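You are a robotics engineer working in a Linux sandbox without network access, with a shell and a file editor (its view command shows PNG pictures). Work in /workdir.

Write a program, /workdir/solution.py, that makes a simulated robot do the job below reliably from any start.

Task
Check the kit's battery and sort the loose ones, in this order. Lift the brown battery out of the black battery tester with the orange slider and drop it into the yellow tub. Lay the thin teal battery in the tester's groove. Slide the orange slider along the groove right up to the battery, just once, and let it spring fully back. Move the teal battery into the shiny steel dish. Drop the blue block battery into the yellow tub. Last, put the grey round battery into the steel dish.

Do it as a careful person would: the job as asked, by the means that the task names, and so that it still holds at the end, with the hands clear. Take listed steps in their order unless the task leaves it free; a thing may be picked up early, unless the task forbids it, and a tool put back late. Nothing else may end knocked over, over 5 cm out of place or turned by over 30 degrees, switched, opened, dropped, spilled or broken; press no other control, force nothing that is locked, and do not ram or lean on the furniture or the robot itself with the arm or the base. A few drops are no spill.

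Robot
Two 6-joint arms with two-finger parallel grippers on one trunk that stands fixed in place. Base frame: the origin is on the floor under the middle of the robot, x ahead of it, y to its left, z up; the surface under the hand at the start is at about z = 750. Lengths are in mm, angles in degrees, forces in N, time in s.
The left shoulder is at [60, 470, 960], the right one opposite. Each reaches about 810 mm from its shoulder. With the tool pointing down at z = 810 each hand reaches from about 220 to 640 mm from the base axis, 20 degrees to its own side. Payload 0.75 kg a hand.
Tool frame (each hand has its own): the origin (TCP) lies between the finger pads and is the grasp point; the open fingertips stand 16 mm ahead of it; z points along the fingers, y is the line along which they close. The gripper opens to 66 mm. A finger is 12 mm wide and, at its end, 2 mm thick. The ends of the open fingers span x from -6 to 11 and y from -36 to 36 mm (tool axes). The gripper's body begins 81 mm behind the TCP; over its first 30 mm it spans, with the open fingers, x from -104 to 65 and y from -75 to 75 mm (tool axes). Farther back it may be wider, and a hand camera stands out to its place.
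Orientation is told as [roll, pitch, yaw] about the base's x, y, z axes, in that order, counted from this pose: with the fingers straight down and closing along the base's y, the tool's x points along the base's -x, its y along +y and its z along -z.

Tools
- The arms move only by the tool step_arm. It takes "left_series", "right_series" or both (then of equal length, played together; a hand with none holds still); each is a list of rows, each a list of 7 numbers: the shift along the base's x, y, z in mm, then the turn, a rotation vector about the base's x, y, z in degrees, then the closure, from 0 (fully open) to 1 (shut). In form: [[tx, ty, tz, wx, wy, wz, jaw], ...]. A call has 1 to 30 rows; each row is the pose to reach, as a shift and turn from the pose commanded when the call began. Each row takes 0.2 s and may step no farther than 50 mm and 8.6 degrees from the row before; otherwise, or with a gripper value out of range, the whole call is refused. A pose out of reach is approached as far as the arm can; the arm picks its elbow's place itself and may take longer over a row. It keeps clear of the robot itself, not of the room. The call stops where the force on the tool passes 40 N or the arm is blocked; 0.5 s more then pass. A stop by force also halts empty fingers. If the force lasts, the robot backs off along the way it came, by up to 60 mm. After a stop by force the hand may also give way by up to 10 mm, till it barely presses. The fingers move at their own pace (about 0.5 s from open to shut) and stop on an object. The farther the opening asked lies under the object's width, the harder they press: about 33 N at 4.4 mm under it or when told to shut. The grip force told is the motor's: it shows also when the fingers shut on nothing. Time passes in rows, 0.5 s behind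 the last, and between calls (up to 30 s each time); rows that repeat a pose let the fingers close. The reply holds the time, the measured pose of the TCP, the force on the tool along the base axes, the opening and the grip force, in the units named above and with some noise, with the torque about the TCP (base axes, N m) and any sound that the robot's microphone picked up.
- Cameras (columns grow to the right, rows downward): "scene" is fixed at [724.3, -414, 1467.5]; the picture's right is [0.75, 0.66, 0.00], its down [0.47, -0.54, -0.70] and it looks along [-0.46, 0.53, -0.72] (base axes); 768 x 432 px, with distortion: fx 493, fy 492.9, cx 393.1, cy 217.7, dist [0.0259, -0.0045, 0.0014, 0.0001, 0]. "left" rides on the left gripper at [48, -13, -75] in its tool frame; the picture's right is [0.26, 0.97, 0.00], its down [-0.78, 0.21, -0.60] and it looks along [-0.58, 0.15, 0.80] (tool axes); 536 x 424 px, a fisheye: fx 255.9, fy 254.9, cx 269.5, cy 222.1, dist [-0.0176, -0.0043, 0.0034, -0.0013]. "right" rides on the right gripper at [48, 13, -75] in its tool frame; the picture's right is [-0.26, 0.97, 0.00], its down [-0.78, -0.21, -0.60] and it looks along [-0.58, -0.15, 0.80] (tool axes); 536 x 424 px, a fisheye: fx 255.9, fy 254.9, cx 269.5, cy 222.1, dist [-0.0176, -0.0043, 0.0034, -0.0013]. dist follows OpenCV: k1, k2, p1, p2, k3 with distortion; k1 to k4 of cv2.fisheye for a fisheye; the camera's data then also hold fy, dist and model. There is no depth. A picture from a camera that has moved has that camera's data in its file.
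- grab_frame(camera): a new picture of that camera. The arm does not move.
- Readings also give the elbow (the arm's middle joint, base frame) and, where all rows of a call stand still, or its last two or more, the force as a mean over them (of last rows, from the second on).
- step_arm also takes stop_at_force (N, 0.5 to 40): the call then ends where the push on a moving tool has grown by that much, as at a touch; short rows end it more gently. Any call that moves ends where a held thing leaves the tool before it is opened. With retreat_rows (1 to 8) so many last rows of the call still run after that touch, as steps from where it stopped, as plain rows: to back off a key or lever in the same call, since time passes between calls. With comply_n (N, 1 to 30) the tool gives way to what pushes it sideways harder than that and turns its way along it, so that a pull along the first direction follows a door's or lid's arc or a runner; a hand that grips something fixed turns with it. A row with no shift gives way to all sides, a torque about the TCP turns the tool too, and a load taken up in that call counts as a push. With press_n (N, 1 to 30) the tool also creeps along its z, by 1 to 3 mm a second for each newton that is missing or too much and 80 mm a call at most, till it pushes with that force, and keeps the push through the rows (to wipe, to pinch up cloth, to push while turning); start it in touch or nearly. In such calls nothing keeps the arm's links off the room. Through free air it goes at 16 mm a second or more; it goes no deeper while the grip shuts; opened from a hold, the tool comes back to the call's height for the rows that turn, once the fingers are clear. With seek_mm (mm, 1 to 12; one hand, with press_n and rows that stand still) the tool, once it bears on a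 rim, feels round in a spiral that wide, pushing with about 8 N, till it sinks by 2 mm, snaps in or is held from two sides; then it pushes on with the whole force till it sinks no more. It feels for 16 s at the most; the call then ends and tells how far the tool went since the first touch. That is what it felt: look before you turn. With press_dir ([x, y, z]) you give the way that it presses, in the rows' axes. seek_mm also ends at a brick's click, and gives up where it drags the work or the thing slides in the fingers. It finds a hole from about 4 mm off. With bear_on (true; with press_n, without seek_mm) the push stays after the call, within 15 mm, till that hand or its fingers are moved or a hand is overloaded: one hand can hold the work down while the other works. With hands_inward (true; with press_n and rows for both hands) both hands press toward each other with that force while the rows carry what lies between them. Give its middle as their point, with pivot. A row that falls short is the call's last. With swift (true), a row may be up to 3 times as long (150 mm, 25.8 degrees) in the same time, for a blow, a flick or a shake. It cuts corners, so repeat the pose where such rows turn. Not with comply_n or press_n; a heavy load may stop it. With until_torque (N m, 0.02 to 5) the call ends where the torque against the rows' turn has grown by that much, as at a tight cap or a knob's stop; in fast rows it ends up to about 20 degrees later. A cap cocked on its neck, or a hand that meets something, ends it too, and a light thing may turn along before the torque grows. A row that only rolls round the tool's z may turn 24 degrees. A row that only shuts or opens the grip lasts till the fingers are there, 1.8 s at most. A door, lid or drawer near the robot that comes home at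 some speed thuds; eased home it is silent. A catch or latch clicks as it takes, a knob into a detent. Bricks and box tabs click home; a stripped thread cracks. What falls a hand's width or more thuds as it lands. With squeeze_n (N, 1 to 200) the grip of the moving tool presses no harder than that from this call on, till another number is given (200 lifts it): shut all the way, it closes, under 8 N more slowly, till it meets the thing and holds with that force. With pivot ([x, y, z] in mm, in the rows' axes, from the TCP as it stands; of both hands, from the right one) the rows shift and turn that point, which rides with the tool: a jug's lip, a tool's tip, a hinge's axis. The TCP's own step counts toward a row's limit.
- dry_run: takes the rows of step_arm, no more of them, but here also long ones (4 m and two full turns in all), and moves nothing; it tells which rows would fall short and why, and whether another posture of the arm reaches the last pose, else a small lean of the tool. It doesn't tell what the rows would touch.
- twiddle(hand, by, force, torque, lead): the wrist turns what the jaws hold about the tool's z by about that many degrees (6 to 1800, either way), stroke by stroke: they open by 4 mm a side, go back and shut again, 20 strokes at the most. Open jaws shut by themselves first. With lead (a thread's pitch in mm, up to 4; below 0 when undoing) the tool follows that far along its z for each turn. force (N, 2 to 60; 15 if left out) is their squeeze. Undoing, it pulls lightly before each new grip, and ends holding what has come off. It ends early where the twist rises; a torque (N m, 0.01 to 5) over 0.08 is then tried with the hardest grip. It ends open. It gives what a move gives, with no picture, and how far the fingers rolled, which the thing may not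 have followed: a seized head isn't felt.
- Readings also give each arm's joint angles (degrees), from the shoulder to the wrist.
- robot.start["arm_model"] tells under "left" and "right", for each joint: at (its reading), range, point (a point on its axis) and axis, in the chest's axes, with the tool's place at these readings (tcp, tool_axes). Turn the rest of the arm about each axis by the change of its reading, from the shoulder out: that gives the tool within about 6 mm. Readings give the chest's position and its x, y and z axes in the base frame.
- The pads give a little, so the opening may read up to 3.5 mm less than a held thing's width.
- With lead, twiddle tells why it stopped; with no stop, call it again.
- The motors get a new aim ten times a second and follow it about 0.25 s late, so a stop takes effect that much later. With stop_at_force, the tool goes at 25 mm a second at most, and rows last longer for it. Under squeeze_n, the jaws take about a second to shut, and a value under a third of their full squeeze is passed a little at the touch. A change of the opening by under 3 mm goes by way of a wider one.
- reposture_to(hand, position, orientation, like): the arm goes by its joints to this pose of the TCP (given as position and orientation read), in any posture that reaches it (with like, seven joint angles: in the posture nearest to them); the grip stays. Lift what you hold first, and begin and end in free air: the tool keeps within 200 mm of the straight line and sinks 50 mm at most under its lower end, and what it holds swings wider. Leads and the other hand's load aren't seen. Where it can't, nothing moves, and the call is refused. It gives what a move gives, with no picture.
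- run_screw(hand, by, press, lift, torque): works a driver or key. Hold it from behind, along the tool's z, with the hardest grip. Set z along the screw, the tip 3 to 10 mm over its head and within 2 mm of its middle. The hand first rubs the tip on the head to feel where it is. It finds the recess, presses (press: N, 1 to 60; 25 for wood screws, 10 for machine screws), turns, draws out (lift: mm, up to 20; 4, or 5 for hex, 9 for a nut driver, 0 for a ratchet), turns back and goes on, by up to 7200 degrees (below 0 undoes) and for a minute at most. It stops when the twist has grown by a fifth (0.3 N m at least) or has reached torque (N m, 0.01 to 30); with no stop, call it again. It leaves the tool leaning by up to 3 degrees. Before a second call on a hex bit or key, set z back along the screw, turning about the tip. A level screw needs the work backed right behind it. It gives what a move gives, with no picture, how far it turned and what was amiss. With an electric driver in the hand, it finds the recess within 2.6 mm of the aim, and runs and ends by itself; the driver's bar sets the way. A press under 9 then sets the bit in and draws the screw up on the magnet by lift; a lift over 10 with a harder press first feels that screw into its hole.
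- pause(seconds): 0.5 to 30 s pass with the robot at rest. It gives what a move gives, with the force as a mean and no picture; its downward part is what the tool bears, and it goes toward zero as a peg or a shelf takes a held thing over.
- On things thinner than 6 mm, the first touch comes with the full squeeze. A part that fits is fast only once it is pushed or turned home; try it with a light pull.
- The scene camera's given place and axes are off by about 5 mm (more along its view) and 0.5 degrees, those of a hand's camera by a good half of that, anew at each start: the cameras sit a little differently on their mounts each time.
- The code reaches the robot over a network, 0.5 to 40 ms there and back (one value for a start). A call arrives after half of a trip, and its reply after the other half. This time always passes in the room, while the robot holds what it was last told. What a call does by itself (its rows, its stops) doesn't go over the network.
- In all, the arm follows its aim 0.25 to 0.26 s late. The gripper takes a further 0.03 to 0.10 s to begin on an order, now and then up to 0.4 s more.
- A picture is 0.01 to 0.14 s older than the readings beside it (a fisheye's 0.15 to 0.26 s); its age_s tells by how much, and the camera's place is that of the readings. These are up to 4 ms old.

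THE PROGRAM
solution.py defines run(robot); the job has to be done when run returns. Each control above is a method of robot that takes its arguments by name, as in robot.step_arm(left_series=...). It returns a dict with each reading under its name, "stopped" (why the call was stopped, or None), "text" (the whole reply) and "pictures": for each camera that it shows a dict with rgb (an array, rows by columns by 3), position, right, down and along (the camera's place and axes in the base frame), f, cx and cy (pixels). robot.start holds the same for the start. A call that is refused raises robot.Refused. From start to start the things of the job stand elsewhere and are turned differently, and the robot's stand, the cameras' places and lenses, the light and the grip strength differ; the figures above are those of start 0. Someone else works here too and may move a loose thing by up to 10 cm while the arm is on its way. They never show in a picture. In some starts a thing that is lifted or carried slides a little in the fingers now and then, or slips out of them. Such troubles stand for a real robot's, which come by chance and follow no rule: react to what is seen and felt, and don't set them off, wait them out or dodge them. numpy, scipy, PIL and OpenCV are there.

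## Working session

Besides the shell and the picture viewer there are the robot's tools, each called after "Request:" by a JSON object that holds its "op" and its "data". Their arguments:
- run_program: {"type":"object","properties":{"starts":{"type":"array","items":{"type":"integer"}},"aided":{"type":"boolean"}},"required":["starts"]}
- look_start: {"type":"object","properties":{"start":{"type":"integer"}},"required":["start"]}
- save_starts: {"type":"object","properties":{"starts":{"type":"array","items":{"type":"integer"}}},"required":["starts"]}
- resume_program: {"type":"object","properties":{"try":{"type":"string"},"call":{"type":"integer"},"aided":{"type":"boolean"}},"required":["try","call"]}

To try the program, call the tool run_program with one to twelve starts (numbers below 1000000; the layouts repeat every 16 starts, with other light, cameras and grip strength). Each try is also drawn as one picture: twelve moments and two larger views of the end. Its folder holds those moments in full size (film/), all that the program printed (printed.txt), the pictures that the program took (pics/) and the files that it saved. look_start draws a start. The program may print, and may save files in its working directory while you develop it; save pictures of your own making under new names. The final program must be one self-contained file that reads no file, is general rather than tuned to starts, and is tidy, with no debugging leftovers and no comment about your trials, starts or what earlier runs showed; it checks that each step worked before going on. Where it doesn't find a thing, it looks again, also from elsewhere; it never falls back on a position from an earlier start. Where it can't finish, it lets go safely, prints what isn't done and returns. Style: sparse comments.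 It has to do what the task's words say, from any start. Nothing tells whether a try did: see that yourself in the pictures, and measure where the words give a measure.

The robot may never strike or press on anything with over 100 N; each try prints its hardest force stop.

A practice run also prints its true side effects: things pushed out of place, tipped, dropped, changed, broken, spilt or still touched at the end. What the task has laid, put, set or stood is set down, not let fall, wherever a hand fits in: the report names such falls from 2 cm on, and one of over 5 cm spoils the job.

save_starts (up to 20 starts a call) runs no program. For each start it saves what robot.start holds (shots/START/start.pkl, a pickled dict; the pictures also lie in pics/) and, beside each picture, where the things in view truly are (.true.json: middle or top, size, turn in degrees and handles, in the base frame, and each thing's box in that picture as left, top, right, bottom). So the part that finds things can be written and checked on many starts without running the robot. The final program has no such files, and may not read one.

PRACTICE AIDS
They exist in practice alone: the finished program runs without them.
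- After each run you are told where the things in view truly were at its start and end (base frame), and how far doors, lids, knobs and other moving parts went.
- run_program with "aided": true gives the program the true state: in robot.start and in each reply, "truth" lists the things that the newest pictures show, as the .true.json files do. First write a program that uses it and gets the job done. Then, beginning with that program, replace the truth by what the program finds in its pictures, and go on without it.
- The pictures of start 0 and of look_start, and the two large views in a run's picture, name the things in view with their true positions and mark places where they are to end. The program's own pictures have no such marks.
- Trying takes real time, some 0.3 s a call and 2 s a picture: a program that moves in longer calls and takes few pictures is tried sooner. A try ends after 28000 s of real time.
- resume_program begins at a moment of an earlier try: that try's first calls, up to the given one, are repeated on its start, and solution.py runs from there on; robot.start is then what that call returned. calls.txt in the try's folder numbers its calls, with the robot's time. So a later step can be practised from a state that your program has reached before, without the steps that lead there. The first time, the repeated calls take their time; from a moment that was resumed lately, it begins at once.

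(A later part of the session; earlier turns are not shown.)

```bash
cd /workdir && cat src/a_geometry.py src/b_shapes.py
```

```text
"""Check the kit's battery in the tester and sort the loose batteries.

The arms are soft and their readings are off by degrees, so each hand is first
calibrated on the tester, and every grasp and set-down is steered by the hand's
own camera.  Lengths are in mm, angles in degrees, poses are 4 x 4 matrices.
"""
import itertools
import math
from contextlib import suppress
from functools import cached_property

import cv2
import numpy as np
from scipy.optimize import least_squares
from scipy.spatial.transform import Rotation

BENCH = 750.0
TRAVEL_HEIGHT = 118.0
WORK_AREA = ((170, 700), (-450, 520))
EASY_REACH = 680.0
STAND = ((-300, -700, 0), (195, 700, 835))
UP = np.array([0.0, 0.0, 1.0])
FINGERS_DOWN = np.diag([-1.0, 1.0, -1.0, 1.0])


class Trouble(Exception):
    """The job cannot go on."""


class Slipped(Exception):
    """What a hand held has left it."""


# ---------------------------------------------------------------- geometry

def unit(v):
    return v / (np.linalg.norm(v, axis=-1, keepdims=True) + 1e-12)


def ramp(x, low, high):
    return np.clip((x - low) / (high - low), 0, 1)


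def wrap(angle, period=360):
    return (angle + period / 2) % period - period / 2


def ticks(reach, step):
    return np.arange(-(reach // step), reach // step + 1) * step


def frame(place=(0, 0, 0), turn=(0, 0, 0)):
    pose = np.eye(4)
    pose[:3, :3] = cv2.Rodrigues(np.radians(np.array(turn, float)))[0]
    pose[:3, 3] = place
    return pose


def spin(x=0, y=0, z=0):
    return frame(turn=(x, y, z))


def shift(x=0, y=0, z=0):
    return frame((x, y, z))


def inverse(pose):
    back = np.eye(4)
    back[:3, :3] = pose[:3, :3].T
    back[:3, 3] = -pose[:3, :3].T @ pose[:3, 3]
    return back


def apply(pose, points):
    return np.asarray(points) @ pose[:3, :3].T + pose[:3, 3]


def turn_of(pose):
    return Rotation.from_matrix(pose[:3, :3]).as_rotvec(degrees=True)


def difference(goal, pose):
    """The shift and the turn that lead from pose to goal, in their common axes."""
    return np.r_[goal[:3, 3] - pose[:3, 3], turn_of(goal @ inverse(pose))]


def distance(goal, pose):
    step = difference(goal, pose)
    return max(np.linalg.norm(step[:3]), 1.5 * np.linalg.norm(step[3:]))


def moved(pose, step):
    result = spin(*step[3:]) @ pose
    result[:3, 3] = pose[:3, 3] + step[:3]
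    return result


def heading(pose):
    return np.degrees(np.arctan2(pose[1, 0], pose[0, 0]))


def level(pose):
    return frame(pose[:3, 3], (0, 0, heading(pose)))


def gap(a, b):
    return np.hypot(*(a[:2, 3] - b[:2, 3]))


def stepped(pose, steps, points):
    """Where points of a body get to with each step (x, y, turn) in the plane of its pose."""
    x, y, turn = np.array(steps, float).T[..., None]
    a, b, c = np.reshape(points, (-1, 3)).T
    cos, sin = np.cos(np.radians(turn)), np.sin(np.radians(turn))
    return apply(pose, np.stack([x + cos * a - sin * b, y + sin * a + cos * b, c + 0 * x], -1))


def corners(low, high, radius=0.0):
    """The corners of a box, rounded off by the radius."""
    low, high = np.array(low, float), np.array(high, float)
    around = unit(np.array([d for d in itertools.product((0, 1), repeat=3) if any(d)], float))
    reach = (high - low) / 2 - radius + radius * (around if radius else around[:1])
    signs = np.array(list(itertools.product((-1, 1), repeat=3)))
    return ((low + high) / 2 + signs[:, None] * reach).reshape(-1, 3)


def along(start, end, spacing, inset=0.0):
    """Points on a line, and the line's direction at each."""
    start, end = np.array(start, float), np.array(end, float)
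    length = np.linalg.norm(end - start)
    count = max(1, int((length - 2 * inset) / spacing))
    at = inset + (np.arange(count) + 0.5) / count * (length - 2 * inset)
    way = (end - start) / length
    return start + at[:, None] * way, np.tile(way, (count, 1))


def wireframe(vertices, spacing):
    """Points on the edges of a body whose eight corners are listed like those of a box."""
    lines = [along(vertices[i], vertices[i | bit], spacing)[0]
             for i in range(8) for bit in (1, 2, 4) if not i & bit]
    return np.vstack(lines + [vertices])


def silhouette(points, eye):
    """Those corners of a convex body that form its outline as seen from the eye."""
    rays = points - eye
    ahead = unit(unit(rays).mean(0))
    side = unit(np.cross(ahead, (0.31, 0.53, 0.07)))
    flat = rays @ np.array([side, np.cross(ahead, side)]).T / np.maximum(rays @ ahead, 1e-3)[:, None]
    return points[cv2.convexHull(np.float32(1000 * flat), returnPoints=False).ravel()]


def outline(points, eye, spacing):
    ring = silhouette(points, eye)
    sides = [along(a, b, spacing, 0.7) for a, b in zip(ring, np.roll(ring, -1, 0))
             if np.linalg.norm(b - a) > 4]
    return np.vstack([s[0] for s in sides]), np.vstack([s[1] for s in sides])


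def behind(points, eye, low, high):
    """Which points a box hides from the eye."""
    rays = eye - points + 1e-9
    a, b = (np.array(low) - points) / rays, (np.array(high) - points) / rays
    enter, leave = np.minimum(a, b).max(1), np.maximum(a, b).min(1)
    return (enter < leave) & (leave > 0)


def box_distance(points, low, high):
    beyond = np.maximum(np.array(low) - points, points - np.array(high))
    return np.linalg.norm(np.maximum(beyond, 0), axis=-1) + np.minimum(beyond.max(-1), 0)


# ------------------------------------------------------------------ shapes
# parts:  convex bodies by colour, with the width of the ring that sets them off
# edges:  (colour, points, directions, a point inside) as seen from an eye
# solids: boxes to keep clear of
# least:  the score from which a find counts
# crisp:  the share of the outline that has to be found again to follow the thing
# leeway: how far a fit may stray from a first guess, along and about the shape's axes

class Block:
    period, least, crisp = 180, 0.22, 0.42
    leeway = (8, 8, 2, 1, 1, 8)

    def __init__(self, colour, size, radius=0.0):
        self.colour, self.size = colour, np.array(size, float)
        self.rest = self.size[2] / 2
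        self.body = corners(-self.size / 2, self.size / 2, radius)
        self.parts = [(colour, self.body, 6)]
        self.solids = [(-self.size / 2, self.size / 2)]
        self.skin = wireframe(corners(*self.solids[0]), 6)

    def edges(self, eye):
        return [(self.colour, *outline(self.body, eye, 1.5), np.zeros(3))]


class Cell(Block):
    """A round battery that lies along its x axis."""

    def __init__(self, colour, length, diameter, least):
        super().__init__(colour, (length, diameter, diameter))
        self.half, self.least = length / 2 - 0.8, least
        self.body = np.array([(x, self.rest * np.cos(a), self.rest * np.sin(a))
                              for x in (-self.half, self.half) for a in np.arange(12) * np.pi / 6])
        self.parts = [(colour, self.body, 5)]

    def edges(self, eye, far_rim=False):
        """Three pieces of each flank, both ends, and on demand the far rim of an end that faces the eye."""
        facing = np.arctan2(eye[2], eye[1])
        spread = np.arccos(min(1, self.rest / np.hypot(eye[1], eye[2])))
        share = np.linspace(-1, 1, 8)
        pieces = [((k + 0.45 * share) * self.half / 1.5, facing + side * spread + 0 * share, (1, 0))
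                  for side in (-1, 1) for k in (-1, 0, 1)]
        pieces += [(end * self.half + 0 * share, facing + 0.6 * spread * share, (0, 1)) for end in (-1, 1)]
        if far_rim and abs(eye[0]) > self.half + 8:
            pieces.append((np.sign(eye[0]) * self.half + 0 * share, facing + np.pi + 0.8 * share, (0, 1)))
        return [(self.colour, np.c_[x, self.rest * np.cos(a), self.rest * np.sin(a)],
                 np.c_[straight + 0 * a, -bent * np.sin(a), bent * np.cos(a)], np.zeros(3))
                for x, a, (straight, bent) in pieces]


class Bin(Block):
    """An open box."""
    least, crisp = 0.28, 0.55

    def __init__(self, colour, size, wall):
        super().__init__(colour, size)
        self.period = 90 if size[0] == size[1] else 180
        x, y, z = self.size / 2
        self.parts = [(colour, self.body, 9)]
        self.wall, self.floor, self.base = wall, wall - z, self.solids[0]
        self.solids = [((-x, -y, -z), (wall - x, y, z)), ((x - wall, -y, -z), (x, y, z)),
                       ((-x, -y, -z), (x, wall - y, z)), ((-x, y - wall, -z), (x, y, z))]

    def edges(self, eye):
        return [(self.colour, *outline(self.body, eye, 3), np.zeros(3))]


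class Dish(Bin):
    """Its outside mirrors the bench, so only its mouth has a colour; its rim outshines the walls."""

    def __init__(self, colour, size, wall):
        super().__init__(colour, size, wall)
        self.parts = [(colour, self.body[self.body[:, 2] > 0], 9)]

    def edges(self, eye):
        found, half = [], self.size / 2
        for axis, sign in itertools.product((0, 1), (-1, 1)):
            out, across = sign * np.eye(3)[axis], (half - 2) * np.eye(3)[1 - axis]
            outer_wall = (eye @ out - half[axis]) / eye[2]
            colour = 'pale' if outer_wall > 0.08 else 'dark' if outer_wall < -0.12 else self.colour
            middle = half * UP + (half[axis] - self.wall * (colour == 'dark')) * out
            found.append((colour, *along(middle - across, middle + across, 3), half * UP))
        return found


class Tester:
    """Its origin is the middle of the groove's floor; x runs from the slider to the post."""
    period, least, crisp = 360, 0.25, 0.55
    leeway = (10, 10, 6, 2, 2, 6)
    rest, floor = 14.0, 0.0
    size = np.array([96.0, 48.0, 32.0])
    base = ((-49, -14, -14), (47, 34, 0))
    slider = ((-38.3, -8.15, 0.5), (-28.3, 8.15, 18.3))
    post = ((28.7, -9.5, 0), (36.5, 9.5, 13.6))
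    load = ((-26, -8, 0), (26, 8, 15))
    ridge, room, click, travel = 5.5, 28.0, 8.5, 12.5
    display = np.array([(x, y, 0.36) for x in (-10.2, 36.2) for y in (15.4, 29.63)])
    housing = corners(*base, 2.1)
    knob = corners(*slider, 1.8)
    body = np.vstack([housing, knob])
    parts = [('dark', housing, 6), ('pale', display, 3), ('orange', knob, 4)]
    solids = [base, slider, post]

    def edges(self, eye):
        found = []
        for colour, body, spacing, screens in (
                ('pale', self.display, 1.5, (self.post, self.load, self.slider)),
                ('dark', self.housing, 2.5, (self.post, self.load, self.slider)),
                ('orange', self.knob, 1.0, (self.load,))):
            points, ways = outline(body, eye, spacing)
            keep = points[:, 2] > -7
            for low, high in screens:
                keep &= ~behind(points, eye, np.array(low) - 1, np.array(high) + 1)
            found.append((colour, points[keep], ways[keep], body.mean(0)))
        return found


class Fingers:
    """The two fingers at an opening, in the tool's frame."""
    widest = 66.0
    tip = np.array([2.6, 0.0, 16.5])
    wedge = np.array([(7.4, 0, 16.6), (7.4, 2.9, 16.6), (-2.15, 0, 16.6), (-2.15, 2.9, 16.6),
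                      (20, 5, -45), (20, 29, -45), (-26, 6, -52), (-26, 30, -52)])
    knuckle = np.array([(x, y, z) for y in (5, 28) for x, z in
                        ((14, -22), (26, -30), (32, -38), (32, -72), (-30, -72), (-26, -52))])
    palm = np.vstack([wireframe(corners((-104, -75, -111), (65, 75, -81)), 15),
                      wireframe(corners((25, -35, -81), (70, 35, -66)), 15)])
    hull = np.vstack([palm, corners((-2, -36, 16), (7, 36, 17))])
    finger = np.vstack([wireframe(wedge, 5), knuckle])

    def __init__(self, opening):
        self.sides = [lambda points, s=s: (np.array(points) + (0, opening / 2, 0)) * (1, s, 1)
                      for s in (-1, 1)]
        self.bodies = [side(body) for side in self.sides for body in (self.wedge, self.knuckle)]
        self.skin = np.vstack([side(self.finger) for side in self.sides])

    def edges(self, eye):
        lines = (((7.42, 2.87, 16.6), (12.3, 13.1, -7.4)), ((7.42, 0, 16.6), (-2.14, 0, 16.6)),
                 ((-2.14, 0, 16.6), (-12.7, 2.9, -13.4)))
        return [('dark', *along(*side(line), 1.3, 1.8), side((2, 4, 0)))
                for side in self.sides for line in lines]


TESTER = Tester()
KNOB = Block('orange', np.ptp(TESTER.slider, axis=0), 1.8)
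TUB = Bin('yellow', (90, 90, 70), 2)
DISH = Dish('steel', (110, 85, 16), 1.5)
HOLDERS = ('tub', 'dish', 'tester')
SHAPES = {
    'tester': [TESTER],
    'tub': [TUB],
    'dish': [DISH],
    'brown battery': [Cell('brown', 50.5, 14.4, 0.22)],
    'teal battery': [Cell('teal', 44.5, 10.5, 0.22)],
    'grey battery': [Cell('grey', 50.5, 14.4, 0.32)],
    'block battery': [Block('blue', size, 2.5) for size in ((25.6, 16.6, 45.4), (45.4, 25.6, 16.6), (45.4, 16.6, 25.6))],
}


class Thing:
    def __init__(self, shape, pose, score=1.0):
        self.shape, self.pose, self.score = shape, pose, score

    @property
    def place(self):
        return self.pose[:3, 3]

    def local(self, points):
        return apply(inverse(self.pose), points)

    def covers(self, point, margin=0):
        low, high = np.array(self.shape.base)[:, :2]
        return box_distance(self.local(point)[..., :2], low, high) < -margin


def by_score(thing):
    return thing.score
```

```bash
cd /workdir && cat src/c_vision.py && cat dev/harness.py && cat dev/brief.py dev/vw.py dev/ed.py && ls runs
```

```text
# ------------------------------------------------------------------ vision

# Colours as soft limits (from no to yes) on View.hues: logarithms of the colour
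# ratios and of the brightness, all taken relative to the wood of the bench.
COLOURS = {
    'dark': (('light', -0.3, -0.7),),
    'pale': (('light', -0.6, -0.3),),
    'orange': (('red', 0.2, 0.4), ('blue', -0.05, -0.25), ('light', -1.2, -0.9)),
    'yellow': (('blue', -0.3, -0.6), ('red', 0.3, 0.2), ('red', -0.45, -0.3)),
    'steel': (('blue', 0.03, 0.1), ('blue', 0.45, 0.3), ('red', -0.35, -0.25), ('light', -1.4, -1.0)),
    'brown': (('red', 0.04, 0.14), ('red', 0.55, 0.42), ('blue', -0.2, -0.1), ('light', -0.1, -0.3)),
    'teal': (('red', -0.1, -0.22), ('green', 0.02, 0.14), ('blue', -0.07, 0.02), ('blue', 0.4, 0.28),
             ('light', 0.0, -0.25)),
    'grey': (('blue', 0.07, 0.18), ('blue', 0.55, 0.4), ('red', -0.2, -0.1), ('light', -0.9, -0.6)),
    'blue': (('blue', 0.27, 0.45), ('red', -1.2, -0.9)),
}
# Mixes of red, green and blue that step down across a colour's border.
CONTRASTS = {
    'dark': (-0.33, -0.33, -0.33), 'pale': (0.33, 0.33, 0.33), 'orange': (1, -0.5, -0.5),
    'yellow': (0.5, 0.5, -1), 'steel': (-1, 0, 1), 'blue': (-0.5, -0.3, 0.8),
}
# These colours keep their hue in light and shade, so their borders are sought in the hue alone.
BY_HUE = ('steel', 'blue')
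# Gleam and shadow never take on these colours.
VIVID = ('yellow', 'blue')


def pick_out(image, pixels):
    pixels = np.float32(pixels)
    return cv2.remap(image, pixels[..., 0], pixels[..., 1], cv2.INTER_LINEAR)


def camera_pose(picture):
    left, _, right = np.linalg.svd(np.array([picture[k] for k in ('right', 'down', 'along')], float).T)
    pose = frame(picture['position'])
    pose[:3, :3] = left @ right
    return pose


class View:
    """A picture, the camera's pose, and which pixels show the room."""

    def __init__(self, picture, pose):
        self.lens, self.pose = picture, pose
        self.raw = cv2.GaussianBlur(np.float32(picture['rgb']), (0, 0), 0.6)
        self.seen = np.zeros(self.raw.shape[:2], np.float32)
        self.seen[3:-3, 3:-3] = 1
        if picture.get('model') == 'fisheye':
            rows, columns = np.indices(self.seen.shape)
            self.seen[np.hypot(columns - picture['cx'], rows - picture['cy']) > picture['f']] = 0
        self.maps = {}

    def project(self, points):
        x, y, z = np.moveaxis(apply(inverse(self.pose), points), -1, 0)
        k = list(self.lens.get('dist', ())) + [0] * 5
        if self.lens.get('model') == 'fisheye':
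            r = np.hypot(x, y) + 1e-9
            t = np.minimum(np.arctan2(r, z), 1.6)
            scale = t * np.polyval([k[3], k[2], k[1], k[0], 1], t * t) / r
            u, v = x * scale, y * scale
        else:
            a, b = np.clip([x, y] / np.maximum(z, 1), -1.5, 1.5)
            r = a * a + b * b
            scale = np.polyval([k[4], k[1], k[0], 1], r)
            u = a * scale + 2 * k[2] * a * b + k[3] * (r + 2 * a * a)
            v = b * scale + 2 * k[3] * a * b + k[2] * (r + 2 * b * b)
        return np.stack([self.lens['f'] * u + self.lens['cx'],
                         self.lens.get('fy', self.lens['f']) * v + self.lens['cy']], -1)

    def cover(self, body, margin):
        """The pixels that a convex body covers."""
        ring = silhouette(body, self.pose[:3, 3])
        steps = np.linspace(0, 1, 8, endpoint=False)[:, None]
        border = ring[:, None] + (np.roll(ring, -1, 0) - ring)[:, None] * steps
        mask = np.zeros(self.seen.shape, np.uint8)
        cv2.fillPoly(mask, [np.int32(np.round(self.project(border.reshape(-1, 3))))], 1)
        return cv2.dilate(mask, np.ones((2 * margin + 1,) * 2, np.uint8)) > 0

    def hide(self, body, margin=3):
        self.seen[self.cover(body, margin)] = 0

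    def shows(self, thing):
        """The share of a thing's outline that is in sight."""
        points, _ = outline(apply(thing.pose, thing.shape.body), self.pose[:3, 3], 3)
        return float(pick_out(self.seen, self.project(points)[None]).mean())

    def grid(self, middle, reach, step):
        """The pixels of a level square of points around the middle."""
        x, y = np.meshgrid(ticks(reach, step), ticks(reach, step))
        return self.project(np.stack([x, y, 0 * x], -1) + middle)

    @cached_property
    def balanced(self):
        x, y = np.meshgrid(*(np.arange(*span, 6.0) for span in WORK_AREA))
        pixels = self.project(np.stack([x, y, 0 * x + BENCH], -1))
        area = np.abs(np.linalg.det(np.stack(np.gradient(pixels, axis=(0, 1)), -1)))
        weight = (area * pick_out(self.seen, pixels)).ravel()
        samples = pick_out(self.raw, pixels).reshape(-1, 3) + 8
        weight *= (samples.mean(1) > 70) & (samples[:, 2] > 0.55 * samples[:, 1])
        if weight.sum() == 0:
            return self.raw / 170
        chosen = np.searchsorted(np.cumsum(weight), np.linspace(0.001, 0.999, 999) * weight.sum())
        level = samples[chosen].mean(1, keepdims=True)
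        wood = np.median(samples[chosen] / level, 0) * np.median(level)
        return np.float32((self.raw + 8) / wood)

    @cached_property
    def hues(self):
        red, green, blue = np.moveaxis(np.log(self.balanced + 1e-3), -1, 0)
        return {'red': red - green, 'blue': blue - green, 'green': 2 * green - red - blue,
                'light': np.log(self.balanced.mean(2) + 1e-3)}

    def colour(self, name):
        if name not in self.maps:
            self.maps[name] = np.float32(np.prod([ramp(self.hues[k], *span) for k, *span in COLOURS[name]], 0))
        return self.maps[name]

    @cached_property
    def clutter(self):
        """How surely each pixel shows something other than the bare bench."""
        tint = np.maximum(np.abs(self.hues['red']), np.abs(self.hues['blue']))
        return np.float32(np.maximum(ramp(tint, 0.1, 0.2), ramp(self.hues['light'], -0.55, -0.85)))

    def match(self, shape, near, reach, headings=None):
        """The best fit by colour of a shape that stands level within reach of a point."""
        near = np.array(near, float)
        eye = self.pose[:3, 3] - near
        step = max(1.0, min(shape.size[:2]) / 30)
        if headings is None:
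            headings = np.arange(0, shape.period, 7.5)

        def shadow(body, angle):
            points = apply(spin(z=angle), body)
            stretch = eye[2] / np.maximum(eye[2] - points[:, 2:], 0.3 * eye[2])
            return (eye[:2] + (points[:, :2] - eye[:2]) * stretch) / step

        half = int(max(np.abs(shadow(shape.body, a)).max() for a in headings) + 10 / step)
        span = int(reach / step)
        pixels = self.grid(near, (half + span + 0.5) * step, step)
        seen = pick_out(self.seen, pixels)
        layers = [pick_out(self.colour(part[0]), pixels) * seen for part in shape.parts]
        best = Thing(shape, frame(near), -1.0)
        for angle in headings:
            score = 0
            for layer, (_, body, ring) in zip(layers, shape.parts):
                inside = np.zeros((2 * half + 1,) * 2, np.uint8)
                hull = cv2.convexHull(np.int32(np.round(16 * (shadow(body, angle) + half))))
                cv2.fillConvexPoly(inside, hull, 1, shift=4)
                away = cv2.distanceTransform(1 - inside, cv2.DIST_L2, 3) * step
                for sign, mask in ((1, inside), (-1, (away > step) & (away <= ring + step))):
                    mask = np.float32(mask / max(1, mask.sum()))
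                    shown = cv2.matchTemplate(seen, mask, cv2.TM_CCORR)
                    score += sign * cv2.matchTemplate(layer, mask, cv2.TM_CCORR) / np.maximum(shown, 0.65)
            score = score / len(layers)
            row, column = np.unravel_index(score.argmax(), score.shape)
            if score[row, column] > best.score:
                place = near + (step * (column - span), step * (row - span), 0)
                best = Thing(shape, frame(place, (0, 0, angle)), float(score[row, column]))
        return best

    def candidates(self, shape, middle, reach, floor=BENCH):
        """Matches at the likeliest patches of a shape's colour, the best first."""
        step = 3.0
        centre = np.r_[middle[:2], floor + shape.rest]
        pixels = self.grid(centre, reach, step)
        colour, body, _ = shape.parts[-1]
        layer = pick_out(self.colour(colour) * self.seen, pixels)
        scale = np.ptp(body, axis=0)[:2].min() / step
        blobs = cv2.GaussianBlur(layer, (0, 0), 0.35 * scale) - cv2.GaussianBlur(layer, (0, 0), 1.2 * scale)
        found = []
        for _ in range(10):
            row, column = np.unravel_index(blobs.argmax(), blobs.shape)
            if blobs[row, column] < 0.06:
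                break
            place = centre + (step * (column - len(blobs) // 2), step * (row - len(blobs) // 2), 0)
            cv2.circle(blobs, (int(column), int(row)), int(max(shape.size[:2]) / 2 / step), 0, -1)
            if all(low < value < high for value, (low, high) in zip(place, WORK_AREA)):
                found.append(self.match(shape, place, max(shape.size[:2]) / 2))
                if colour in VIVID:
                    found[-1].score *= self.apart(found[-1])
        return sorted(found, key=by_score, reverse=True)

    def apart(self, thing):
        """1 if a match stands alone, 0 if it is a piece of something larger of its colour."""
        half = thing.shape.size / 2
        inner, outer = (self.cover(apply(thing.pose, corners(-half - margin, half + margin)), 1) for margin in (2, 12))
        ring = self.seen * (outer & ~inner)
        return ramp((ring * self.colour(thing.shape.colour)).sum() / max(1, ring.sum()), 0.14, 0.04)

    @cached_property
    def slopes(self):
        """The change per pixel of brightness and hue, to the right and downward."""
        image = np.float32(np.dstack([self.hues['light'], 1.5 * self.hues['red'], 1.5 * self.hues['blue']]))
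        return [cv2.Sobel(image, -1, *order, scale=1 / 8) for order in ((1, 0), (0, 1))]

    def rate_cell(self, shape, pose, steps, by_colour):
        """How well a cell's outline and its colour fit after each of the steps."""
        pieces = shape.edges(apply(inverse(pose), self.pose[:3, 3]), far_rim=not by_colour)
        points, ways = (np.array([piece[k] for piece in pieces]) for k in (1, 2))
        normals = unit(self.project(apply(pose, points + 0.1 * ways)) - self.project(apply(pose, points)))
        normals = normals[..., ::-1] * (1, -1)

        def sample(local, *images):
            pixels = self.project(stepped(pose, steps, local))
            return [pick_out(image, pixels).reshape(len(steps), *local.shape[:-1], -1) for image in images]

        def share(local):
            seen, colour = sample(local, self.seen, self.colour(shape.colour))
            return (seen * colour).mean((1, 2, 3)) / np.maximum(seen.mean((1, 2, 3)), 0.5)

        seen, rightward, downward = sample(points, self.seen, *self.slopes)
        slope = seen * (rightward * normals[..., :1] + downward * normals[..., 1:])
        shown = seen.mean((2, 3))
        strength = np.linalg.norm(slope.mean(2), axis=2) / np.maximum(shown, 0.3)
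        edges = (shown * strength / (strength + 0.06)).sum(1) / np.maximum(shown.sum(1), 4)
        if not by_colour:
            return edges, np.ones(len(steps))
        flanks, ends = points[:6, ::3], points[6:, ::3]
        return edges, (share(np.vstack([flanks * (1, k, k) for k in (0.25, 0.7)]))
                       - share(np.vstack([flanks * (1, 1.45, 1.45), ends * (1.12, 1, 1)])))

    def settle(self, shape, pose, reach=(8, 6, 9), pitch=(4, 0.5, 1.5), penalty=None, by_colour=True):
        """Moves a cell (along, across, turn) to where it fits best."""
        step = np.zeros(3)
        for spans, pitches in ((reach, pitch), ((min(8, reach[0]), 0, 0), (0.5, 1, 1)),
                               (np.minimum(reach, (1, 1, 2)), (0.5, 0.25, 0.5))):
            steps = step + np.array(list(itertools.product(*map(ticks, spans, pitches))))
            edges, tint = self.rate_cell(shape, pose, steps, by_colour)
            edges -= penalty(steps) if penalty else 0
            best = np.argmax(edges + 0.4 * tint)
            step = steps[best]
        return Thing(shape, pose @ frame((*step[:2], 0), (0, 0, step[2])), edges[best] * tint[best])

    def fit(self, guess):
        """Makes a match by colour exact; as a box may be half hidden, it is also tried crosswise."""
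        shape = guess.shape
        if isinstance(shape, Cell):
            return self.settle(shape, guess.pose)
        crosswise = self.match(shape, guess.place, shape.size[0] / 3, heading(guess.pose) + 90 + ticks(8, 4))
        fits = [(self.refine(shape, start.pose, shape.leeway), start.score) for start in (guess, crosswise)]
        fit, tint = max(fits, key=lambda pair: pair[0].score ** 3 * pair[1])
        return Thing(shape, fit.pose, fit.score * tint)

    def trace(self, shape, pose, reach):
        """The shape's visible edge points, and where the picture has them."""
        found = []
        offsets = np.arange(-reach - 1, reach + 1.1, 0.5)
        for colour, points, ways, inner in shape.edges(apply(inverse(pose), self.pose[:3, 3])):
            if len(points) == 0:
                continue
            pixels = self.project(apply(pose, points))
            normals = unit(self.project(apply(pose, points + 0.1 * ways)) - pixels)[:, ::-1] * (1, -1)
            normals *= np.sign(((pixels - self.project(apply(pose, inner))) * normals).sum(1))[:, None]
            lines = pixels[:, None] + offsets[:, None] * normals[:, None]
            profile = pick_out(self.balanced, lines)
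            profile = (np.log(profile + 0.1) if colour in BY_HUE else profile) @ np.float32(CONTRASTS[colour])
            drop = (profile[:, :-2] - profile[:, 2:]) * (pick_out(self.seen, lines)[:, 1:-1] > 0.99)
            k = 1 + (drop * (1 - 0.5 * (offsets[1:-1] / reach) ** 2))[:, 1:-1].argmax(1)
            before, peak, after = (drop[np.arange(len(k)), k + i] for i in (-1, 0, 1))
            fine = np.clip((before - after) / np.minimum(2 * (before - 2 * peak + after), -1e-6), -1, 1)
            spots = pixels + (offsets[k + 1] + fine / 2)[:, None] * normals
            shown = pick_out(self.seen, pixels[None])[0] > 0.99
            found.append([a[shown] for a in (points, spots, normals, ramp(peak, 0.015, 0.05))])
        return [np.concatenate(column) for column in zip(*found)]

    def refine(self, shape, start, doubt, reaches=(7, 5, 3, 2, 2)):
        """Fits a pose to the picture's edges; doubt is its leeway along and about its own axes.

        The score is the share of the visible outline that lies on an edge.
        """
        step, share = np.zeros(6), 0.0
        prior = 1 / np.array(doubt, float) ** 2
        for reach in reaches:
            points, spots, normals, strength = self.trace(shape, start @ frame(step[:3], step[3:]), reach)
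            if strength.sum() < 10:
                return Thing(shape, start, 0.0)

            def misses(s):
                return ((self.project(apply(start @ frame(s[:3], s[3:]), points)) - spots) * normals).sum(1)

            for _ in range(3):
                miss = misses(step)
                slopes = np.array([misses(step + e) - miss for e in 1e-3 * np.eye(6)]) * 1e3
                weight = strength / (1 + (miss / max(0.5, reach / 3)) ** 2)
                step = step - np.linalg.solve(slopes * weight @ slopes.T + np.diag(prior),
                                              slopes @ (weight * miss) + prior * step)
            share = np.mean(strength * (np.abs(misses(step)) < 1.2))
        return Thing(shape, start @ frame(step[:3], step[3:]), share)




# ==== development harness
import pickle as _pk, time as _tm, traceback as _tb
np.set_printoptions(precision=1, suppress=True, linewidth=200)
_L = dict(views=[], moves=[], n=0, t=0.0, truth={}, depth=0)
_SHORT = {'tester groove': 'tester', 'spent battery tub': 'tub', 'steel parts dish': 'dish', 'block battery': 'block battery',
          'rechargeable battery': 'grey battery', 'tester slider': 'slider'}
_F = open('trace.txt', 'w') if __name__ != '__main__' else None
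def _say(*a): print('%6.1f #%-3d' % (_L['t'], _L['n']) + ' ' * _L['depth'], *a, file=_F, flush=True)
def _fmt(x):
    if isinstance(x, np.ndarray) and x.shape == (4, 4): return '<%s %s>' % (x[:3, 3], Rotation.from_matrix((x @ FINGERS_DOWN if x[2, 2] < 0 else x)[:3, :3]).as_euler('zyx', degrees=True).round())
    if isinstance(x, Arm): return x.side
    if isinstance(x, Thing): return _fmt(x.pose) + '%.2f' % x.score
    if isinstance(x, (list, tuple)): return '(' + ' '.join(map(_fmt, x)) + ')'
    if isinstance(x, float): return '%.2f' % x
    return '' if callable(x) else str(x)
def _trace(cls, name, enter=False, after=None):
    f = getattr(cls, name, None)
    if f is None: return
    def g(self, *a, **k):
        if enter: _say('>', name, *map(_fmt, a)); _L['depth'] += 1
        t0 = _tm.process_time()
        try: r = f(self, *a, **k)
        finally: _L['depth'] -= enter
        _say('<' if enter else ' ', name, *(() if enter else map(_fmt, a[:1])), '=', _fmt(r), after(self, a, r) if after else '', '' if enter else '[%.1fs]' % (_tm.process_time() - t0))
        return r
    setattr(cls, name, g)
def _thing(self, a, r):
    t = self.things.get(a[0])
    if not r or t is None: return ''
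    c = [x for x in _L['truth'].get('list', []) if 'centre' in x or 'top' in x]
    c = [x for x in c if _SHORT.get(x['name'], 'cell') == (a[0] if a[0] in _SHORT.values() else 'cell') and (a[0] in _SHORT.values() or x['name'].endswith('-a battery'))]
    if not c: return _fmt(t)
    x = min(c, key=lambda x: np.linalg.norm(np.array(x.get('centre', x.get('top'))) - t.place))
    return _fmt(t) + ' err %s %.0f' % (t.place - x.get('centre', x.get('top')), wrap(heading(t.pose) - x['yaw'], 90))
for _n in ('calibrate', 'search', 'pick', 'put', 'bring', 'push_slider', 'has_arrived', 'withdraw'): _trace(Job, _n, True)
for _n in ('spot', 'track', 'spot_in_dish'): _trace(Job, _n, after=_thing)
for _n in ('plan_pick', 'plan_push', 'hover', 'close_in', 'slider_offset', 'hand_on_tester'): _trace(Job, _n)
_sl = Arm.sight_load
def _sl2(self, v):
    p = self.load.pose.copy(); _sl(self, v)
    if np.abs(p - self.load.pose).max() > 0: _say('  SLID', (inverse(p) @ self.load.pose)[0, 3])
Arm.sight_load = _sl2
_trace(Arm, 'touch_down', after=lambda s, a, r: str(difference(s.pose, a[0])))
_grip = Arm.grip
def _grip2(self, o):
    _grip(self, o)
    if o == 0: _say('  shut', self.opening)
Arm.grip = _grip2
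_fo = Arm.fit_offsets
def _fo2(self, sights, guess):
    r = _fo(self, sights, guess)
    d = np.array([difference(self.forward(q + self.offsets) @ self.mount @ s, r) for q, s in sights])
    _say('offsets', self.calibrated, self.offsets, 'mount', self.mount[:3, 3], 'res', np.abs(d).max(0), _fmt(r)); return r
Arm.fit_offsets = _fo2
_look = Arm.look
def _look2(self):
    v = _look(self); p = dict(v.lens); p['rgb'] = cv2.imencode('.png', p['rgb'])[1]
    _L['views'].append(dict(n=_L['n'], lens=p, pose=v.pose, tool=self.pose, side=self.side, opening=self.opening, angles=self.angles, calibrated=self.calibrated,
                            load=self.load and (self.load.shape.colour, self.load.pose), truth=_L['truth'].get('list'),
                            things={k: (SHAPES[k].index(t.shape), t.pose) for k, t in _L['job'].things.items()}))
    return v
Arm.look = _look2
_follow = Arm.follow
def _follow2(self, path, pressing=False):
    a0, want = self.angles, path[-1]
    _follow(self, path, pressing)
    _L['moves'].append((_L['n'], self.side, a0, want - self.offsets, self.angles, self.lead, difference(self.pose, self.forward(want)), len(path), _L['force']))
Arm.follow = _follow2
_init = Job.__init__
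def _init2(self, robot): _init(self, robot); _L['job'] = self
Job.__init__ = _init2
class _Robot:
    def __init__(self, r): self.r, self.start, self.Refused = r, r.start, r.Refused
    def __getattr__(self, name):
        def call(**k):
            r = getattr(self.r, name)(**k); _L['n'] += 1; _L['t'] = r.get('time_s', _L['t'])
            if name == 'grab_frame': _L['truth']['list'] = r.get('truth') or []
            if name == 'step_arm': _L['force'] = r[[x for x in k if x.endswith('_series')][0][:-7] + '_ft_force']
            if r.get('stopped'): _say('STOPPED', r['stopped'], _L['force'])
            for line in r['text'].splitlines():
                if name != 'grab_frame' and not line.startswith(('time_s', 'left', 'right', 'chest', 'stop')): _say('TEXT', line[:200])
            return r
        return call
_run = run
def run(robot):
    try: _run(_Robot(robot))
    except Exception: _tb.print_exc(file=__import__('sys').stdout)
    _say('end'); _pk.dump({k: _L[k] for k in ('views', 'moves')}, open('log.pkl', 'wb'))
_DROP = {}   # colour -> (first carry only) share of the way at which the hand is opened
def _inject():
    tr = Arm.travel
    def travel(self, goal, tolerance=14):
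        c = self.load and self.load.shape.colour
        if c in _DROP and gap(goal, self.pose) > 60:
            share = _DROP.pop(c); _say('INJECT drop', c)
            self.rise(); self.aim(self.lifted(moved(self.pose, share * difference(goal, self.pose))))
            keep, self.closure = self.closure, 0.6
            load, self.load = self.load, None
            self.send(np.zeros((2, 6))); self.closure, self.load = keep, load
        tr(self, goal, tolerance)
    Arm.travel = travel
_inject()
import sys,glob,re
for r in sorted(sum((glob.glob('/workdir/runs/'+p) for p in sys.argv[1].split(',')),[])):
    print('==',r.split('/')[-1])
    for l in open(r+'/trace.txt'):
        l=l.rstrip(); show=False
        if re.search(r'STOPPED|TEXT(?! heard: click)|SLID|close_in .* = None|offsets False|< (pick|search) = False',l): show=True
        if re.search(r'(track|spot) .* = False',l) and not re.search('spot (brown|block)',l): show=True
        m=re.search(r'err \[ *(\S+) +(\S+) +(\S+) *\] (\S+)',l)
        if m and 'tester' not in l and (max(abs(float(m[1])),abs(float(m[2])))>10 or abs(float(m[4]))>8): show=True
        m=re.search(r'touch_down .* = (\S+)',l)
        if m and abs(float(m[1]))>3: show=True
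        m=re.search(r'slider_offset = (\S+)',l)
        if m and abs(float(m[1]))>2: show=True
        if show: print(re.sub(r' +',' ',l)[:150])
"""python3 dev/vw.py RUN n1,n2,.. [colour] : logged views with the believed things drawn"""
from load import *
L=log(sys.argv[1]); ims=[]
for n in map(int,sys.argv[2].split(',')):
    e=min(L['views'],key=lambda e:abs(e['n']-n)); v=view(e); im=bgr(v)
    for k,(i,p) in e['things'].items():
        if np.linalg.norm(p[:3,3]-v.pose[:3,3])<300:
            try: draw(im,v,S.SHAPES[k][i],p)
            except ValueError: pass
    if e['load']: draw(im,v,S.SHAPES[{'blue':'block'}.get(e['load'][0],e['load'][0])+' battery'][0],e['tool']@e['load'][1],(0,0,255))
    ims.append(label(im,e['n']))
    if len(sys.argv)>3: ims.append(np.uint8(255*v.colour(sys.argv[3])*v.seen+60*(1-v.seen)))
sheet(ims,min(len(ims),3 if len(sys.argv)<4 else 4))
def sub(p,a,b):
    p='/workdir/'+p;s=open(p).read();assert s.count(a)==1,(p,a,s.count(a));open(p,'w').write(s.replace(a,b))
def between(p,a,b,new):
    p='/workdir/'+p;s=open(p).read();i=s.index(a);j=s.index(b,i) if b else len(s);open(p,'w').write(s[:i]+new+s[j:])
A,B,C,D,E,F,H='src/a_geometry.py','src/b_shapes.py','src/c_vision.py','src/d_arm.py','src/e_bench.py','src/f_job.py','dev/harness.py'
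002_start0
003_start0
003_start2
003_start5
006_start0
007_start0
007_start30
007_start46
008_start30
008_start46
009_start0
009_start46
010_start46
011_start1
011_start2
011_start3
012_start4
012_start5
012_start6
012_start8
013_start5
014_start0
014_start1
015_start0
015_start2
015_start3
015_start4
015_start5
015_start6
016_start3
017_start4
018_start10
018_start11
018_start12
018_start3
018_start7
018_start9
019_start11
020_start10
020_start11
020_start13
020_start14
020_start15
020_start8
021_start15
021_start20
021_start37
021_start50
022_start15
022_start24
022_start35
```

```bash
cd /workdir && grep -n -E "INJECT|STOPPED|SLID|shut|> |< |touch_down|TEXT" runs/022_start35/trace.txt | sed 's/  */ /g' | cut -c1-170 | tail -75; cat dev/load.py dev/held.py
```

```text
96: 165.1 #94 < has_arrived = True 
97: 165.1 #94 < bring = None 
98: 165.1 #94 > push_slider
105: 167.1 #96 hover tester = <[374.3 22.2 790.5] [-89. 0. -0.]> [0.4s]
107: 171.6 #100 close_in tester = <[372.1 23.5 790.1] [-89. 0. -0.]> [0.1s]
108: 175.9 #103 shut 15.0
111: 180.0 #106 TEXT heard: click
116: 186.8 #112 < push_slider = None 
117: 186.8 #112 > bring teal battery dish
118: 186.8 #112 > pick teal battery ((0 dish) (6 relay))
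125: 192.4 #114 hover teal battery = <[372. 73.9 788.1] [-89. -0. -28.]> [6.5s]
128: 200.6 #118 close_in teal battery = <[372.3 71.5 787.6] [-90. -0. -28.]> [0.2s]
129: 204.2 #120 touch_down <[372.3 71.5 787.6] [-90. -0. -28.]> = 1.35 [ 2.2 -1.7 1.3 -0.2 -0. 0.2] [0.0s]
130: 205.6 #121 shut 8.8
131: 209.4 #123 < pick = True 
132: 209.4 #123 > put teal battery ((0 dish) (6 relay))
134: 214.5 #126 hover dish = <[552.4 32.6 776.1] [-28. -25. -13.]> [0.6s]
136: 218.0 #129 close_in dish = <[552.3 32.7 775.8] [-28. -25. -13.]> [0.2s]
137: 221.8 #131 touch_down <[552.3 32.7 775.8] [-28. -25. -13.]> = 2.28 [ 3.2 -3.1 2.3 -0.7 0.2 -0.3] [0.0s]
138: 223.2 #132 < put = None 
139: 223.2 #132 > has_arrived teal battery dish
142: 228.5 #136 < has_arrived = True 
143: 228.5 #136 < bring = None 
144: 228.5 #136 > bring block battery tub
145: 228.5 #136 > pick block battery ((0 tub) (6 relay))
150: 235.2 #139 hover block battery = <[309.1 139.9 782.2] [52. 0. -0.]> [0.7s]
152: 239.6 #143 close_in block battery = <[308. 137.9 783.8] [54. 0. -0.]> [0.1s]
153: 242.9 #145 shut 16.7
154: 246.9 #147 < pick = True 
155: 246.9 #147 > put block battery ((0 tub) (6 relay))
156: 246.9 #148 INJECT drop blue
157: 250.3 #150 TEXT heard: thud
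158: 254.6 #151 > has_arrived block battery tub
161: 256.1 #153 < has_arrived = True 
162: 256.1 #153 < bring = None 
163: 256.1 #153 > bring grey battery dish
164: 256.1 #153 > search grey battery None
166: 263.6 #156 < search = True 
167: 263.6 #156 > pick grey battery ((0 dish) (6 relay))
171: 271.6 #158 hover grey battery = <[378.4 295.1 766.5] [-98. 0. -0.]> [6.2s]
173: 279.5 #162 close_in grey battery = <[378.2 295.1 766.5] [-98. 0. -0.]> [0.1s]
174: 282.8 #164 touch_down <[378.2 295.1 766.5] [-98. 0. -0.]> = 0.97 [-0.2 0.3 1. -0. -0.2 0.3] [0.0s]
175: 284.1 #165 shut 12.9
176: 288.2 #167 < pick = True 
177: 288.2 #167 > put grey battery ((0 dish) (6 relay))
178: 288.2 #168 INJECT drop grey
179: 294.1 #170 TEXT heard: thud
180: 296.4 #171 > has_arrived grey battery dish
182: 297.9 #173 > search grey battery
185: 312.1 #179 < search = True 
186: 312.1 #179 < has_arrived = False 
187: 312.1 #179 > pick grey battery ((0 dish) (6 relay))
192: 318.8 #181 hover grey battery = <[345. 143.5 766.5] [-95. 0. -0.]> [5.6s]
194: 326.4 #185 close_in grey battery = <[345.5 143.4 766.5] [-95. 0. -0.]> [0.1s]
195: 329.7 #187 touch_down <[345.5 143.4 766.5] [-95. 0. -0.]> = 0.83 [ 0.6 -0.3 0.8 0.2 0.4 -0.3] [0.0s]
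196: 331.0 #188 shut 12.9
197: 335.0 #190 < pick = True 
198: 335.0 #190 > put grey battery ((0 dish) (6 relay))
199: 338.1 #193 hover relay = <[300. -42.6 766.5] [-90. 0. -0.]> [1.1s]
200: 345.3 #195 touch_down <[300. -42.6 766.5] [-90. 0. -0.]> = 9.05 [ 2.5 -4.3 9. -0.7 -0. 0.1] [0.0s]
201: 352.6 #200 hover relay = <[281.6 -2.6 766.4] [-90. 10. -0.]> [1.2s]
202: 359.8 #202 touch_down <[281.6 -2.6 766.4] [-90. 10. -0.]> = 8.66 [ 2.1 -4.1 8.7 -0.8 -0.3 0.4] [0.0s]
204: 366.8 #207 hover relay = <[281.6 17.4 766.4] [-90. 10. -0.]> [1.0s]
205: 374.0 #209 touch_down <[281.6 17.4 766.4] [-90. 10. -0.]> = 8.96 [ 0.8 -3.8 9. -0.5 0. 0.4] [0.0s]
206: 380.2 #214 hover relay = <[281.6 -22.6 766.4] [-90. 10. -0.]> [0.8s]
207: 387.2 #216 touch_down <[281.6 -22.6 766.4] [-90. 10. -0.]> = 9.03 [ 2.5 -3. 9. -0.9 -0.2 0.2] [0.0s]
208: 391.2 #219 SLID 2.0
209: 394.0 #221 hover relay = <[261.6 -4.6 766.4] [-90. 10. -0.]> [0.8s]
210: 400.9 #223 touch_down <[261.6 -4.6 766.4] [-90. 10. -0.]> = 8.99 [ 1.3 -3.4 9. -0.8 -0.3 0.1] [0.0s]
211: 404.9 #225 > withdraw
212: 404.9 #225 > put grey battery ((0 bench))
213: 408.7 #228 hover bench = <[300. 155.4 766.5] [-90. 0. -0.]> [1.0s]
214: 411.6 #229 STOPPED stopped in row 9 (left hand): the held thing left the tool; the commanded pose is now the measured one [2.8, -2.6, -5.7]
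215: 411.6 #229 TEXT heard: thud
216: 417.4 #231 < withdraw = None 
import glob,sys,types
sys.path.insert(0,'/workdir/dev')
S=types.ModuleType('S')
for f in sorted(glob.glob('/workdir/src/*.py')): exec(compile(open(f).read(),f,'exec'),S.__dict__)
from common import np,cv2,pickle,json,truth,start,zoom,plot,Rot
NAMES={'tester':'tester','tub':'tub','dish':'dish','teal':'teal battery','grey':'grey battery','block':'block battery','brown':'brown battery'}
def log(run):
    return pickle.load(open(glob.glob(f'/workdir/runs/{run}*/log.pkl')[0],'rb'))
def view(e):
    p=dict(e['lens']);p['rgb']=cv2.imdecode(p['rgb'],1);v=S.View(p,e['pose'])
    for b in S.Fingers(e['opening']).bodies: v.hide(S.apply(e['tool'],b),3 if e['calibrated'] else 10)
    return v
def bgr(v): return v.lens['rgb'][:,:,::-1].copy()
def draw(im,v,shape,pose,c=(0,255,0),k=1,o=(0,0)):
    eye=S.apply(S.inverse(pose),v.pose[:3,3])
    for _,pts,_,_ in shape.edges(eye):
        for u in (v.project(S.apply(pose,pts))-o+.5)*k: cv2.circle(im,(int(u[0]),int(u[1])),int(k>1.5),c,-1)
def crop(v,point,size=160,k=2.,im=None):
    u=v.project(np.array(point,float)[None])[0];o=np.int32(u-size/2)
    src=bgr(v) if im is None else im
    M=np.float32([[k,0,-o[0]*k+(k-1)/2],[0,k,-o[1]*k+(k-1)/2]])
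    return cv2.warpAffine(src,M,(int(size*k),)*2,flags=cv2.INTER_CUBIC),o
def sheet(ims,cols=4,path='/tmp/a.png'):
    ims=[i if i.ndim==3 else cv2.cvtColor(i,cv2.COLOR_GRAY2BGR) for i in ims]
    while len(ims)%cols: ims.append(ims[0]*0)
    cv2.imwrite(path,np.vstack([np.hstack(ims[i:i+cols]) for i in range(0,len(ims),cols)]))
def label(im,t): cv2.putText(im,str(t),(3,14),0,.45,(0,0,255),1,cv2.LINE_AA);return im
from veval import *
np.set_printoptions(precision=1,suppress=True)
ims=[];rng=np.random.default_rng(1);R={}
pen=lambda steps: np.abs(steps) @ (0.003, 0.008, 0.002)
for r in sorted(sum((glob.glob('/workdir/runs/'+p) for p in sys.argv[1].split(',')),[])):
    L=pickle.load(open(r+'/log.pkl','rb'))
    for e in L['views']:
        if not e['load'] or e['load'][0]=='blue': continue
        sh=S.SHAPES[e['load'][0]+' battery'][0]; v=view(e); p=e['tool']@e['load'][1]; t0=time.time()
        f=v.settle(sh,p,(14,1.5,3),(.5,.25,1),pen,False); d=S.inverse(p)@f.pose; s=np.r_[d[:2,3],S.heading(d)]
        f0=v.settle(sh,p,(1,1.5,3),(.5,.25,1),pen,False).score
        k=rng.uniform(-10,10); p2=p@S.shift(x=k)
        g=v.settle(sh,p2,(14,1.5,3),(.5,.25,1),pen,False); d=S.inverse(p)@g.pose; s2=np.r_[d[:2,3],S.heading(d)]
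        R.setdefault(sh.colour,[]).append(np.r_[s,100*f.score,100*(f.score-f0),s2])
        if abs(s[0])>2.5 or abs(s2[0])>2.5:
          if len(ims)<18:
            print(len(ims),r[-10:],e['n'],sh.colour,s,'%.2f %.2f %.1f'%(f.score,f0,k),s2,'%.2f'%g.score)
            im,o=crop(v,p[:3,3],180,1.5); draw(im,v,sh,p,(0,0,255),1.51,o); draw(im,v,sh,f.pose,(0,255,0),1.51,o); ims.append(label(im,len(ims)))
for k,X in R.items(): X=np.array(X); print(k,len(X),'mean',X.mean(0),'sd',X.std(0),'\n  min',X.min(0),'max',X.max(0))
sheet(ims,6)
```

```bash
cd /workdir && grep -h -E "STOPPED|SLID" runs/0{11,12,13,14,15,16,17,18,19,20}*/trace.txt | sed 's/  */ /g' | cut -c1-170 | head -40; grep -l -E "STOPPED|SLID" runs/*/trace.txt
```

```text
 236.7 #156 STOPPED stopped in row 1 (left hand): the force on the tool passed its limit at 40 N (the readings are from after the stop); the commanded pose is now the mea
 201.4 #119 STOPPED stopped in row 4 (right hand): the held thing left the tool; the commanded pose is now the measured one [-12.2, -9.6, -0.1]
 182.9 #118 STOPPED stopped in row 1 (left hand): the force on the tool passed its limit at 40 N (the readings are from after the stop); the commanded pose is now the mea
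 94.8 #47 SLID -7.499999999999998
 204.3 #118 STOPPED stopped in row 13 (left hand): the held thing left the tool; the commanded pose is now the measured one [-6.9, 10.2, -2.8]
 235.3 #134 SLID 1.4999999999999716
 128.3 #69 SLID 3.5000000000000147
 127.4 #69 SLID -2.9999999999999725
 187.8 #111 SLID 3.499999999999993
runs/009_start46/trace.txt
runs/011_start2/trace.txt
runs/012_start4/trace.txt
runs/012_start8/trace.txt
runs/014_start0/trace.txt
runs/014_start1/trace.txt
runs/015_start4/trace.txt
runs/015_start5/trace.txt
runs/018_start9/trace.txt
runs/022_start35/trace.txtgrep: runs/013*/trace.txt: No such file or directory
grep: runs/016*/trace.txt: No such file or directory
grep: runs/017*/trace.txt: No such file or directory
grep: runs/019*/trace.txt: No such file or directory
```

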